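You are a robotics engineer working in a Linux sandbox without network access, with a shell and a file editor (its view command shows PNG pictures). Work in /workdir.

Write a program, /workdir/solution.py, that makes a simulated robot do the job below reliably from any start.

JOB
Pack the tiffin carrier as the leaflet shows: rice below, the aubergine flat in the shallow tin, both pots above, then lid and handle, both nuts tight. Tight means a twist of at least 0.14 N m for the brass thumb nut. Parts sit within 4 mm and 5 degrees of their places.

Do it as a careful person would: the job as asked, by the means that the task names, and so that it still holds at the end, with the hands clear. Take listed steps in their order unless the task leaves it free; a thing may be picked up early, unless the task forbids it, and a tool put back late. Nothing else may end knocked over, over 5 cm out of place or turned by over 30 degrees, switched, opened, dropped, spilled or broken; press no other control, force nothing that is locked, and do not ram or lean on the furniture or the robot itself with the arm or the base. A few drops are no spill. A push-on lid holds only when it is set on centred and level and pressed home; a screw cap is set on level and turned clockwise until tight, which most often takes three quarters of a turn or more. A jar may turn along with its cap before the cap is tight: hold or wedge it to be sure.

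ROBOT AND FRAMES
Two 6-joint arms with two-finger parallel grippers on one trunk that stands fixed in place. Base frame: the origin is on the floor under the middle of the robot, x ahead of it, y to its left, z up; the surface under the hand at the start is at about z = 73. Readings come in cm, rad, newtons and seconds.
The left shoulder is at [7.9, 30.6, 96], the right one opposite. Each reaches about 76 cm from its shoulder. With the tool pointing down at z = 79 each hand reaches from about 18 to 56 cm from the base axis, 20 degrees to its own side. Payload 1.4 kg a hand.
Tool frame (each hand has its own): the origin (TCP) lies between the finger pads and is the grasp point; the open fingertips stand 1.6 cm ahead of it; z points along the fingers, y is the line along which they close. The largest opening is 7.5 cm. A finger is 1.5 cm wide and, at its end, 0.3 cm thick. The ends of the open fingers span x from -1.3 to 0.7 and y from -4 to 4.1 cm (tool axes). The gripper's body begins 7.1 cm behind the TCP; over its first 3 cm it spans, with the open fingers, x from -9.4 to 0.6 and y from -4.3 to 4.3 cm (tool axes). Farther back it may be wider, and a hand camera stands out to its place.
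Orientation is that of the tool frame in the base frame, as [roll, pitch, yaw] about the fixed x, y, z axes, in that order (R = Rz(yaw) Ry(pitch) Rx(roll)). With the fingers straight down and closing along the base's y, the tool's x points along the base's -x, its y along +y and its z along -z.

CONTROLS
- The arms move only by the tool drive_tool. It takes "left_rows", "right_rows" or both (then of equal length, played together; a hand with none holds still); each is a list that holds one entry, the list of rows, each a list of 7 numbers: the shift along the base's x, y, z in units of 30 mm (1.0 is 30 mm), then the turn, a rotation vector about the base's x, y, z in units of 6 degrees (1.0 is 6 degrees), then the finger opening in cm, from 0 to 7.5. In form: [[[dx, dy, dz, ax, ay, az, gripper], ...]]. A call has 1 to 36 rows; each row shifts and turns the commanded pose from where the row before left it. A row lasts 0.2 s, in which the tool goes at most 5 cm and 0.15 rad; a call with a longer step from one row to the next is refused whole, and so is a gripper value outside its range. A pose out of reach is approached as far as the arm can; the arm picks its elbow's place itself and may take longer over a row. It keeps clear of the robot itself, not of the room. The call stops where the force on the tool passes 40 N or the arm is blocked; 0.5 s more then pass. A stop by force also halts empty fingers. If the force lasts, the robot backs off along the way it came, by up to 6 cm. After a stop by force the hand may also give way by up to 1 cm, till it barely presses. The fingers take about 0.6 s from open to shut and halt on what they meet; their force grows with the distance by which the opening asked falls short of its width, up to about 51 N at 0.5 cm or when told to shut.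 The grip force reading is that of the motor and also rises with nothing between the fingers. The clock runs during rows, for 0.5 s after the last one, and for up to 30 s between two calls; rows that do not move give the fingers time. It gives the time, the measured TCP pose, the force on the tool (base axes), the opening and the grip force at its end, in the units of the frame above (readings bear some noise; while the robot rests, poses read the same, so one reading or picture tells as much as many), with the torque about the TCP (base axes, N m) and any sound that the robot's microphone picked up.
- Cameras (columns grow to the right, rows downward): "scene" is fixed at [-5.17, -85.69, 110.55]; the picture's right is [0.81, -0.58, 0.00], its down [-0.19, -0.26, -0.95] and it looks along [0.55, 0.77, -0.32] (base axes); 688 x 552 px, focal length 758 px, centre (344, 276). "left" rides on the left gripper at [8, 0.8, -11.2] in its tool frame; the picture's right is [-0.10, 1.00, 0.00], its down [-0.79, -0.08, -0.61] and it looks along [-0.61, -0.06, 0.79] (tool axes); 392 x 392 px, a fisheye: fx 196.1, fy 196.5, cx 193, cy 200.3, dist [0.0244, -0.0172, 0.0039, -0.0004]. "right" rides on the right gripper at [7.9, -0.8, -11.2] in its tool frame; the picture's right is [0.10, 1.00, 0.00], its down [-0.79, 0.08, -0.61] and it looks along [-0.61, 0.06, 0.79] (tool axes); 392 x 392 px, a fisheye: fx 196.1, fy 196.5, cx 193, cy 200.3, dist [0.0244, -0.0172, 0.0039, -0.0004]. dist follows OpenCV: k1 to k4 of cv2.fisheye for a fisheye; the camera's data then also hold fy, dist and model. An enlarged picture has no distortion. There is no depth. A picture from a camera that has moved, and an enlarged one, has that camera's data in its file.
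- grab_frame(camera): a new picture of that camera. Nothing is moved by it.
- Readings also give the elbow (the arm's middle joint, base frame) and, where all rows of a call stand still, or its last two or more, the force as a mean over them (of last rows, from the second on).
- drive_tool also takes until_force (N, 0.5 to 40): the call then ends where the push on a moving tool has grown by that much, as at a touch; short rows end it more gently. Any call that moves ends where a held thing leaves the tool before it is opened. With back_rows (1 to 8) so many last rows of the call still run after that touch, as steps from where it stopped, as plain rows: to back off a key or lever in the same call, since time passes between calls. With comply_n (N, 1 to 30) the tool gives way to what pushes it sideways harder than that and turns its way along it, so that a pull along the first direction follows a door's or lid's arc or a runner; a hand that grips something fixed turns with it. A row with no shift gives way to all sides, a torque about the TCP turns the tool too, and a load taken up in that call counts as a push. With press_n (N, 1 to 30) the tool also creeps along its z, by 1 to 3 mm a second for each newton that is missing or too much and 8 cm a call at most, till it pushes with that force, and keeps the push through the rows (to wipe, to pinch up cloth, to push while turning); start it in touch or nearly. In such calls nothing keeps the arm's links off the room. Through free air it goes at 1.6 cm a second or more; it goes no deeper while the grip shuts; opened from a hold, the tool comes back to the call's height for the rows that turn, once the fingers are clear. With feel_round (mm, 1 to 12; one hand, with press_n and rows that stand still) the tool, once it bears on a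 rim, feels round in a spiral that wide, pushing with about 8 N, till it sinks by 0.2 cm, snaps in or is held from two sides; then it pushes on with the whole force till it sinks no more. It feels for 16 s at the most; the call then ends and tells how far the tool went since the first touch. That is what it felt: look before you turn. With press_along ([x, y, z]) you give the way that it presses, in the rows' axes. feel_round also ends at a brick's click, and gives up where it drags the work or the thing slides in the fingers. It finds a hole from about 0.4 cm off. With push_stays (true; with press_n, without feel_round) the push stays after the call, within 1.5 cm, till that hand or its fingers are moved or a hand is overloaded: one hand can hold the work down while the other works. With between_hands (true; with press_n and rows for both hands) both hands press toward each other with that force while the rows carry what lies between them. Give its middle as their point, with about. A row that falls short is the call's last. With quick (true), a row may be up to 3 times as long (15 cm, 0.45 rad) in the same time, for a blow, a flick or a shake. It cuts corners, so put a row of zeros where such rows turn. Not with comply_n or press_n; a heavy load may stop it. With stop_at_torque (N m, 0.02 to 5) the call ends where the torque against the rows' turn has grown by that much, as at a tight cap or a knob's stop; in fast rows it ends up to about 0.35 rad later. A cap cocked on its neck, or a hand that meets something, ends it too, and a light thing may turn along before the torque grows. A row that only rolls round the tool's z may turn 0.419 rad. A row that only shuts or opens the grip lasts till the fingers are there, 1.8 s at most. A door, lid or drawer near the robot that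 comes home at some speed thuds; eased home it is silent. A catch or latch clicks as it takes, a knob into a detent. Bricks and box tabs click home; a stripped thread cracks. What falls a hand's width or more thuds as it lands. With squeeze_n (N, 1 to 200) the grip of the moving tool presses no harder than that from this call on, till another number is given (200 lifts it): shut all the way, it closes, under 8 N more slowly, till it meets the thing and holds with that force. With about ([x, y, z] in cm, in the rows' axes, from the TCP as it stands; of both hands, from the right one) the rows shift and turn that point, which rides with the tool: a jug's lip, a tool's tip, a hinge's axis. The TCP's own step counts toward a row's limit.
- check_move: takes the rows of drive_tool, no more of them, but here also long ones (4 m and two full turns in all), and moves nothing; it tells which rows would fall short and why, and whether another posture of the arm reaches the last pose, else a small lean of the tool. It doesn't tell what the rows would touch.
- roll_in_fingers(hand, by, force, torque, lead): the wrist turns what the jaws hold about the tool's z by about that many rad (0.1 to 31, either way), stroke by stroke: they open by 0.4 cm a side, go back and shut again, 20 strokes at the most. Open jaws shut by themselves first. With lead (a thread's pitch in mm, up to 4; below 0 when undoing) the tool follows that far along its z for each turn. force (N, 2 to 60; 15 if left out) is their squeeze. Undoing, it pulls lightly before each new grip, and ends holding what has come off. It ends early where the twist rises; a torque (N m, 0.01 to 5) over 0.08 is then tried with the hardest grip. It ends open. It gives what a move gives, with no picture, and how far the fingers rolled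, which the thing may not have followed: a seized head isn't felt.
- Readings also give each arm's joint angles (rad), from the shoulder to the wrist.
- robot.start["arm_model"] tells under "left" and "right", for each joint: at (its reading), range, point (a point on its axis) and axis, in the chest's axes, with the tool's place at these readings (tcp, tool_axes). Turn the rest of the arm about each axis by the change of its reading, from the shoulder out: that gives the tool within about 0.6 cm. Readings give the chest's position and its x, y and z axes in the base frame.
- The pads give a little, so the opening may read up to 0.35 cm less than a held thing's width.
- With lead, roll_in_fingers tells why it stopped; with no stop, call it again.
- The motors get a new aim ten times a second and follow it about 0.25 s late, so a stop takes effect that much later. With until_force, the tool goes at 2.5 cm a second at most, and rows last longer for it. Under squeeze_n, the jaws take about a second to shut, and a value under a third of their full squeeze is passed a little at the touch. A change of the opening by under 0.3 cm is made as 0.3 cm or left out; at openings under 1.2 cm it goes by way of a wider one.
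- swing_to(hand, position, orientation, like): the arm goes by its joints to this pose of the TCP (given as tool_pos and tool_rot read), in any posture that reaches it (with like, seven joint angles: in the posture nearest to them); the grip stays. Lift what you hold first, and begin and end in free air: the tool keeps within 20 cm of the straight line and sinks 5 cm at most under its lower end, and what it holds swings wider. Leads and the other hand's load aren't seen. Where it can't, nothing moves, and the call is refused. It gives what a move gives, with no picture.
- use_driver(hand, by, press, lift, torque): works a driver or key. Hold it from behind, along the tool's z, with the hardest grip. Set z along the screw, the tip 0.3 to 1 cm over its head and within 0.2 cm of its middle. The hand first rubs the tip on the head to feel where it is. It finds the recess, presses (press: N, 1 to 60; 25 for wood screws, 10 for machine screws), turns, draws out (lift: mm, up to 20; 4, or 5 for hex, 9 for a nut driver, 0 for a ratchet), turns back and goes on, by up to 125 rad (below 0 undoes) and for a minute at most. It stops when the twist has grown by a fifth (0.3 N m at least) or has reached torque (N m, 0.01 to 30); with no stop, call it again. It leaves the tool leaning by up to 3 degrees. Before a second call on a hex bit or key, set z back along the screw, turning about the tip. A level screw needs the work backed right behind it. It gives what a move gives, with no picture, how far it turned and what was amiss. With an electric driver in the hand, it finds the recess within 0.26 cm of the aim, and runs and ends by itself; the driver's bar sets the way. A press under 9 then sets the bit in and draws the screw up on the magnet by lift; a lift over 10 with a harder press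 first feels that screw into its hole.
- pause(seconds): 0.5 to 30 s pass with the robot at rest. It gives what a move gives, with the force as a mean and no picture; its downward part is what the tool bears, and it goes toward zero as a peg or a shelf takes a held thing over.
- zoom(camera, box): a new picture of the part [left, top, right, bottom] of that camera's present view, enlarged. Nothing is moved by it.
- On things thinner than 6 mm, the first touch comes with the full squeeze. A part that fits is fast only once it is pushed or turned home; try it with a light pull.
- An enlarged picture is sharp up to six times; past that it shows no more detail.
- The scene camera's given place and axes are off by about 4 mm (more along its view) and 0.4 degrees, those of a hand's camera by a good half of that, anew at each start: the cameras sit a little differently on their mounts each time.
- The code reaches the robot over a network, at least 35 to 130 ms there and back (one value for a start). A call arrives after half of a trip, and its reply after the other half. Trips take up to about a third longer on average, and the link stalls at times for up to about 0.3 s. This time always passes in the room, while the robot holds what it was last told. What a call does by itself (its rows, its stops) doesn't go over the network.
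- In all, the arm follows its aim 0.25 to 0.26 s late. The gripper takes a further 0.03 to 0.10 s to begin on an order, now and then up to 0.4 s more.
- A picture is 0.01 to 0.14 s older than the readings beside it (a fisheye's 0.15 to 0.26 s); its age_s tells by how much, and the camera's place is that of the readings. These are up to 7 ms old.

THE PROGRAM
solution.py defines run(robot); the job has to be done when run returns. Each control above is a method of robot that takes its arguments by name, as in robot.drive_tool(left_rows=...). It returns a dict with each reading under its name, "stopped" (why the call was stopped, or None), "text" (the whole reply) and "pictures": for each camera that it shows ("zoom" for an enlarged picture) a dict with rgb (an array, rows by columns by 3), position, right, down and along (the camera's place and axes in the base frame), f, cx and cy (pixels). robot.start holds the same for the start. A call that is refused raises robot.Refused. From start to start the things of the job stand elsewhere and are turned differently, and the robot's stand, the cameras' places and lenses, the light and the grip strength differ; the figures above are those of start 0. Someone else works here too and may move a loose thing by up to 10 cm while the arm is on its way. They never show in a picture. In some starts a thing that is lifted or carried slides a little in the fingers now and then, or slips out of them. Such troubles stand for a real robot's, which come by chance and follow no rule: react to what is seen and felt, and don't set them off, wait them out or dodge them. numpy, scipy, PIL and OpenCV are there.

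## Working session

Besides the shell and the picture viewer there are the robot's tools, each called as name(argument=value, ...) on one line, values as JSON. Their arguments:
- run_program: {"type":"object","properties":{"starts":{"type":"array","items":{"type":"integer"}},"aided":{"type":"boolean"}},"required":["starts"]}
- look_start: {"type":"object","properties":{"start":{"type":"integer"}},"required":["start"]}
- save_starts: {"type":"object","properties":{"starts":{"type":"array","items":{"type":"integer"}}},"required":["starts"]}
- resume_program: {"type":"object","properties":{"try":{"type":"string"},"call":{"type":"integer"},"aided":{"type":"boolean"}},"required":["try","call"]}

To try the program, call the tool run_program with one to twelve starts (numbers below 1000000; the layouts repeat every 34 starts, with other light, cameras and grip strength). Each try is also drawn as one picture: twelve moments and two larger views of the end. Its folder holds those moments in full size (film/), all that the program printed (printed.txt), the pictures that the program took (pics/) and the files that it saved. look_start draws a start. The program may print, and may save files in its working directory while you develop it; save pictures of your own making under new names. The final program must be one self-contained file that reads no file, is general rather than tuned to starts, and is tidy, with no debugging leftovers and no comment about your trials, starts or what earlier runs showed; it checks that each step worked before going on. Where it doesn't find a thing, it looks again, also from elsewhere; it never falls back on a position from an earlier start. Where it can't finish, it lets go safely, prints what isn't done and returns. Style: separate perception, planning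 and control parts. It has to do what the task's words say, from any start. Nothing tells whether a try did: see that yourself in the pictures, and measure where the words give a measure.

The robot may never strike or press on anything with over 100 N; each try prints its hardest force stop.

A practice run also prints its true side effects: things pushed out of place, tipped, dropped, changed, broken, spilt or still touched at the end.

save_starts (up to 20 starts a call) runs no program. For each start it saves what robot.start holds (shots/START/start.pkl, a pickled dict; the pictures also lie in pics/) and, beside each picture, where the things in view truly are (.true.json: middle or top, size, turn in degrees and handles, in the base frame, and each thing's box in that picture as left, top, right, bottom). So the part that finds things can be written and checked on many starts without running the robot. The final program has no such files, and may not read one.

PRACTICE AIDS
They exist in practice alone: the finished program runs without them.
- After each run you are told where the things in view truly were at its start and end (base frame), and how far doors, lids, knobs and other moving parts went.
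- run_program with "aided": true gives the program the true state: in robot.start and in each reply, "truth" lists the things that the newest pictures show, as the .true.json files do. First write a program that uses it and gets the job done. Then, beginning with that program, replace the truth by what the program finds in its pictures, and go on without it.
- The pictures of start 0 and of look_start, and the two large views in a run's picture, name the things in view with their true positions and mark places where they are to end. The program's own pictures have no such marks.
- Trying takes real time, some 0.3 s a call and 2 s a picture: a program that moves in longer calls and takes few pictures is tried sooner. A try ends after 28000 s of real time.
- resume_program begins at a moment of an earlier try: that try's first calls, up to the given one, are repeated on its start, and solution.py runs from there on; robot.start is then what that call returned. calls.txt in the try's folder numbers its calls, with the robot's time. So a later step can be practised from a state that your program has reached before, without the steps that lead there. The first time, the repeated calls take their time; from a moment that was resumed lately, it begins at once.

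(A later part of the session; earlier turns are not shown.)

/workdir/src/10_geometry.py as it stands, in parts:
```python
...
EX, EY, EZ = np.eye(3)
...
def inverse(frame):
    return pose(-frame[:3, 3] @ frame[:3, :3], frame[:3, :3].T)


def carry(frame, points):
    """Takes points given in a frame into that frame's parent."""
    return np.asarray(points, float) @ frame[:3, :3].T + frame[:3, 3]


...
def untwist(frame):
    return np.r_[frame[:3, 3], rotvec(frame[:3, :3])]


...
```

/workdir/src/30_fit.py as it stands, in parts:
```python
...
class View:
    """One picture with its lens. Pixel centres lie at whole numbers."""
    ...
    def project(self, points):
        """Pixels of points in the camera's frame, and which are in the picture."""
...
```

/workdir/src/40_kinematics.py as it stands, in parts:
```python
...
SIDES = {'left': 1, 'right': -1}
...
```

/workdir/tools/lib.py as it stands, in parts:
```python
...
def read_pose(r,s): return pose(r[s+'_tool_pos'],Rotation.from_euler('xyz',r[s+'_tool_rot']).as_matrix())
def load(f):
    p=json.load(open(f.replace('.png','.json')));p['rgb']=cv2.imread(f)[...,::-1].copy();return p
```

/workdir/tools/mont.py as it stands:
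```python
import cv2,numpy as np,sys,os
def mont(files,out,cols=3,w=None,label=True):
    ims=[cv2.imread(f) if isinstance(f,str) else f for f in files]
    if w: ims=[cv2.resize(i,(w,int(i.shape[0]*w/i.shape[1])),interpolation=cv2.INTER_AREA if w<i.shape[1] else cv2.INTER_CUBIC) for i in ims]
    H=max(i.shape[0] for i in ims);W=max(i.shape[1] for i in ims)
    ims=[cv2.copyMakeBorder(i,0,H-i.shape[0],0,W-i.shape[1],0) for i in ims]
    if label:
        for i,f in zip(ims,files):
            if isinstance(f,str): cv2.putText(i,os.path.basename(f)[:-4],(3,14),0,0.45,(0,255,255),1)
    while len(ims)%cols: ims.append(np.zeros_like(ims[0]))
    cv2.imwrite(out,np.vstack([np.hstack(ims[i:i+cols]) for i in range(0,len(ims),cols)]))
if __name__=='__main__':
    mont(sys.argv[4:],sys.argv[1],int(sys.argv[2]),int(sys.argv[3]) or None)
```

View /workdir/pics/m.jpg

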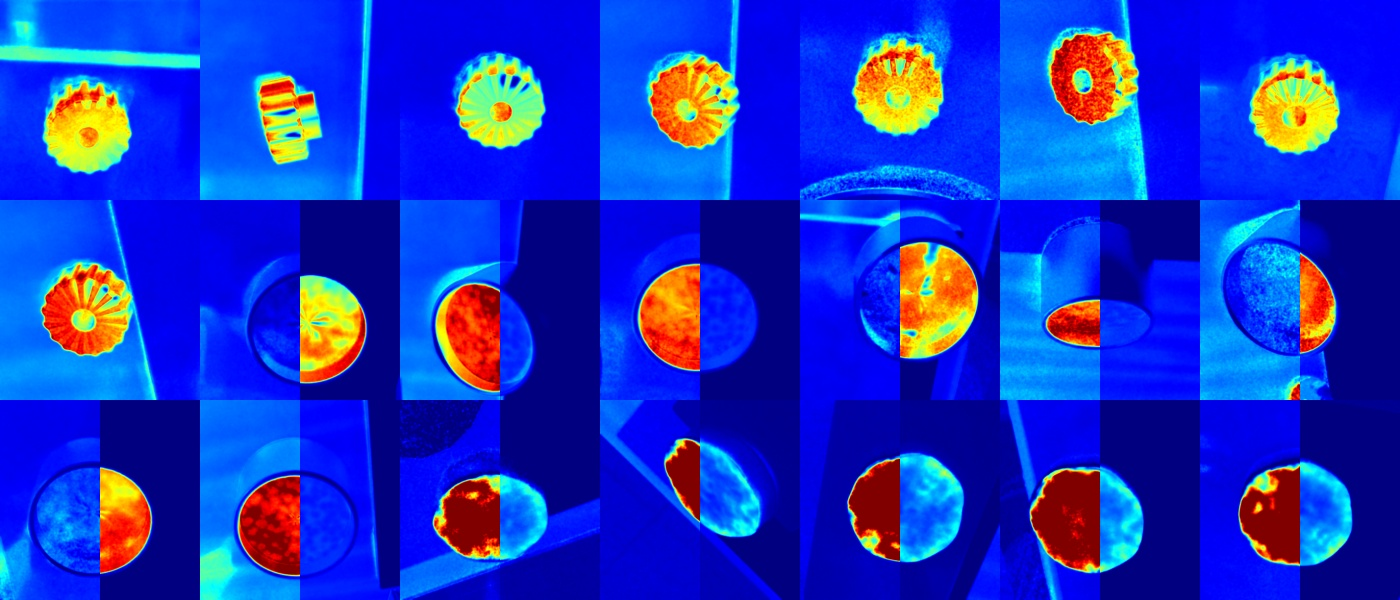

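```bash
cd /workdir; cat >> tools/lib.py <<'E'
def ortho(v,cam,o,ex,ey,w,h,s):
    u=np.arange(w[0],w[1],1/s);vv=np.arange(h[1],h[0],-1/s);U,V=np.meshgrid(u,vv)
    X=np.array(o)+U[...,None]*ex+V[...,None]*ey;q=v.project(carry(inverse(cam),X))[0].astype('f')
    return cv2.remap(v.rgb[...,::-1].copy(),q[...,0],q[...,1],cv2.INTER_CUBIC)
def grid(im,w,h,s,g=.5):
    im=(255*(im/255)**g).astype('u1');o=im.copy()
    for u in range(int(np.ceil(w[0])),int(w[1])+1):x=int(round((u-w[0])*s));cv2.line(o,(x,0),(x,9999),(255,255,0));cv2.putText(im,str(u),(x+2,12),0,.4,(0,0,255))
    for u in range(int(np.ceil(h[0])),int(h[1])+1):y=int(round((h[1]-u)*s));cv2.line(o,(0,y),(9999,y),(255,255,0));cv2.putText(im,str(u),(2,y-2),0,.4,(0,0,255))
    return cv2.addWeighted(im,.7,o,.3,0)
E
cat > /tmp/a.py <<'E'
import sys;sys.path.insert(0,'/workdir/tools')
from lib import *
ims=[]
S=45;W1=(-6,2.5);H1=(-5,3);W2=(-2,2.5)
for side in SIDES:
  A=[];B=[]
  for n in range(34):
    st=pickle.load(open(f'shots/{n}/start.pkl','rb'));v=View(st['pictures'][side]);M=inverse(read_pose(st,side))@v.reading
    if n<2:print(side,untwist(M).round(3),st[side+'_grip_width'])
    A.append([ortho(v,M,(0,e*3.75,0),EX,EZ,W1,H1,S) for e in ENDS]);B.append([ortho(v,M,(.6,e*3.75,0),EY*e,EZ,W2,H1,S) for e in ENDS])
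  ims.append(np.hstack([grid(a,W1,H1,S,1) for a in np.median(A,0)]+[grid(a,W2,H1,S,1) for a in np.median(B,0)]))
st,tr,log=pickle.load(open('runs/007_start20/log.pkl','rb'))
for side,t,r,p in log:
    if t=='open' and side=='right':
        v=View(p);M=inverse(read_pose(r,side))@v.reading;print(r[side+'_grip_width'])
        ims.append(np.hstack([grid(ortho(v,M,(0,e*3.75,0),EX,EZ,W1,H1,S),W1,H1,S,.4) for e in ENDS]+[grid(ortho(v,M,(.6,e*3.75,0),EY*e,EZ,W2,H1,S),W2,H1,S,.4) for e in ENDS]))
mont(ims,'pics/m.jpg',1)
E
python3 /tmp/a.py
```

```text
left [  7.99   0.79 -11.13  -0.5   -0.55   1.6 ] 7.5
left [  7.96   0.82 -11.13  -0.5   -0.55   1.6 ] 7.49
right [  7.96  -0.78 -11.18  -0.54  -0.48   1.42] 7.5
right [  7.92  -0.77 -11.19  -0.53  -0.48   1.41] 7.49
7.5
```

View /workdir/pics/m.jpg

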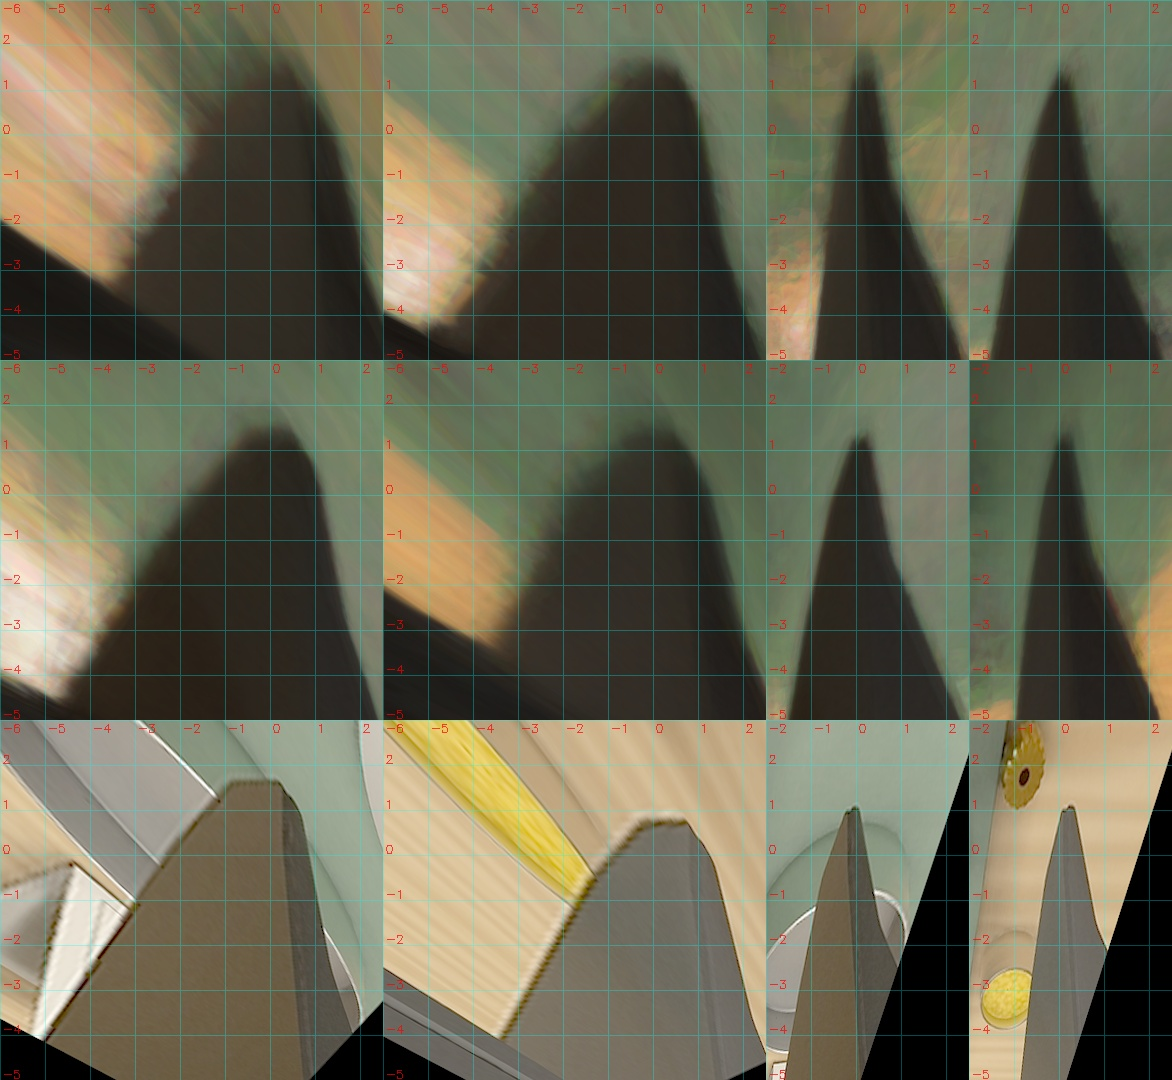

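```bash
cd /workdir; cat > /tmp/a.py <<'E'
import sys;sys.path.insert(0,'/workdir/tools')
from lib import *
ims=[]
for n in(8,14,17,20):
    st,tr,log=pickle.load(open(f'runs/007_start{n}/log.pkl','rb'))
    for k in('frame','rice','shallow','deep','lid','bar'):
        P=[p for s,t,r,p in log if k in t.split() and p.get('model')!='fisheye']
        ims.append(P[0]['rgb'][...,::-1].copy())
        if k==('frame','rice','deep','bar')[(8,14,17,20).index(n)]:ex=[p['rgb'][...,::-1].copy() for p in P[1:]]
    ims+=ex[:1]
mont(ims,'pics/m.jpg',7,230)
E
python3 /tmp/a.py
```

```text
(no output)
```

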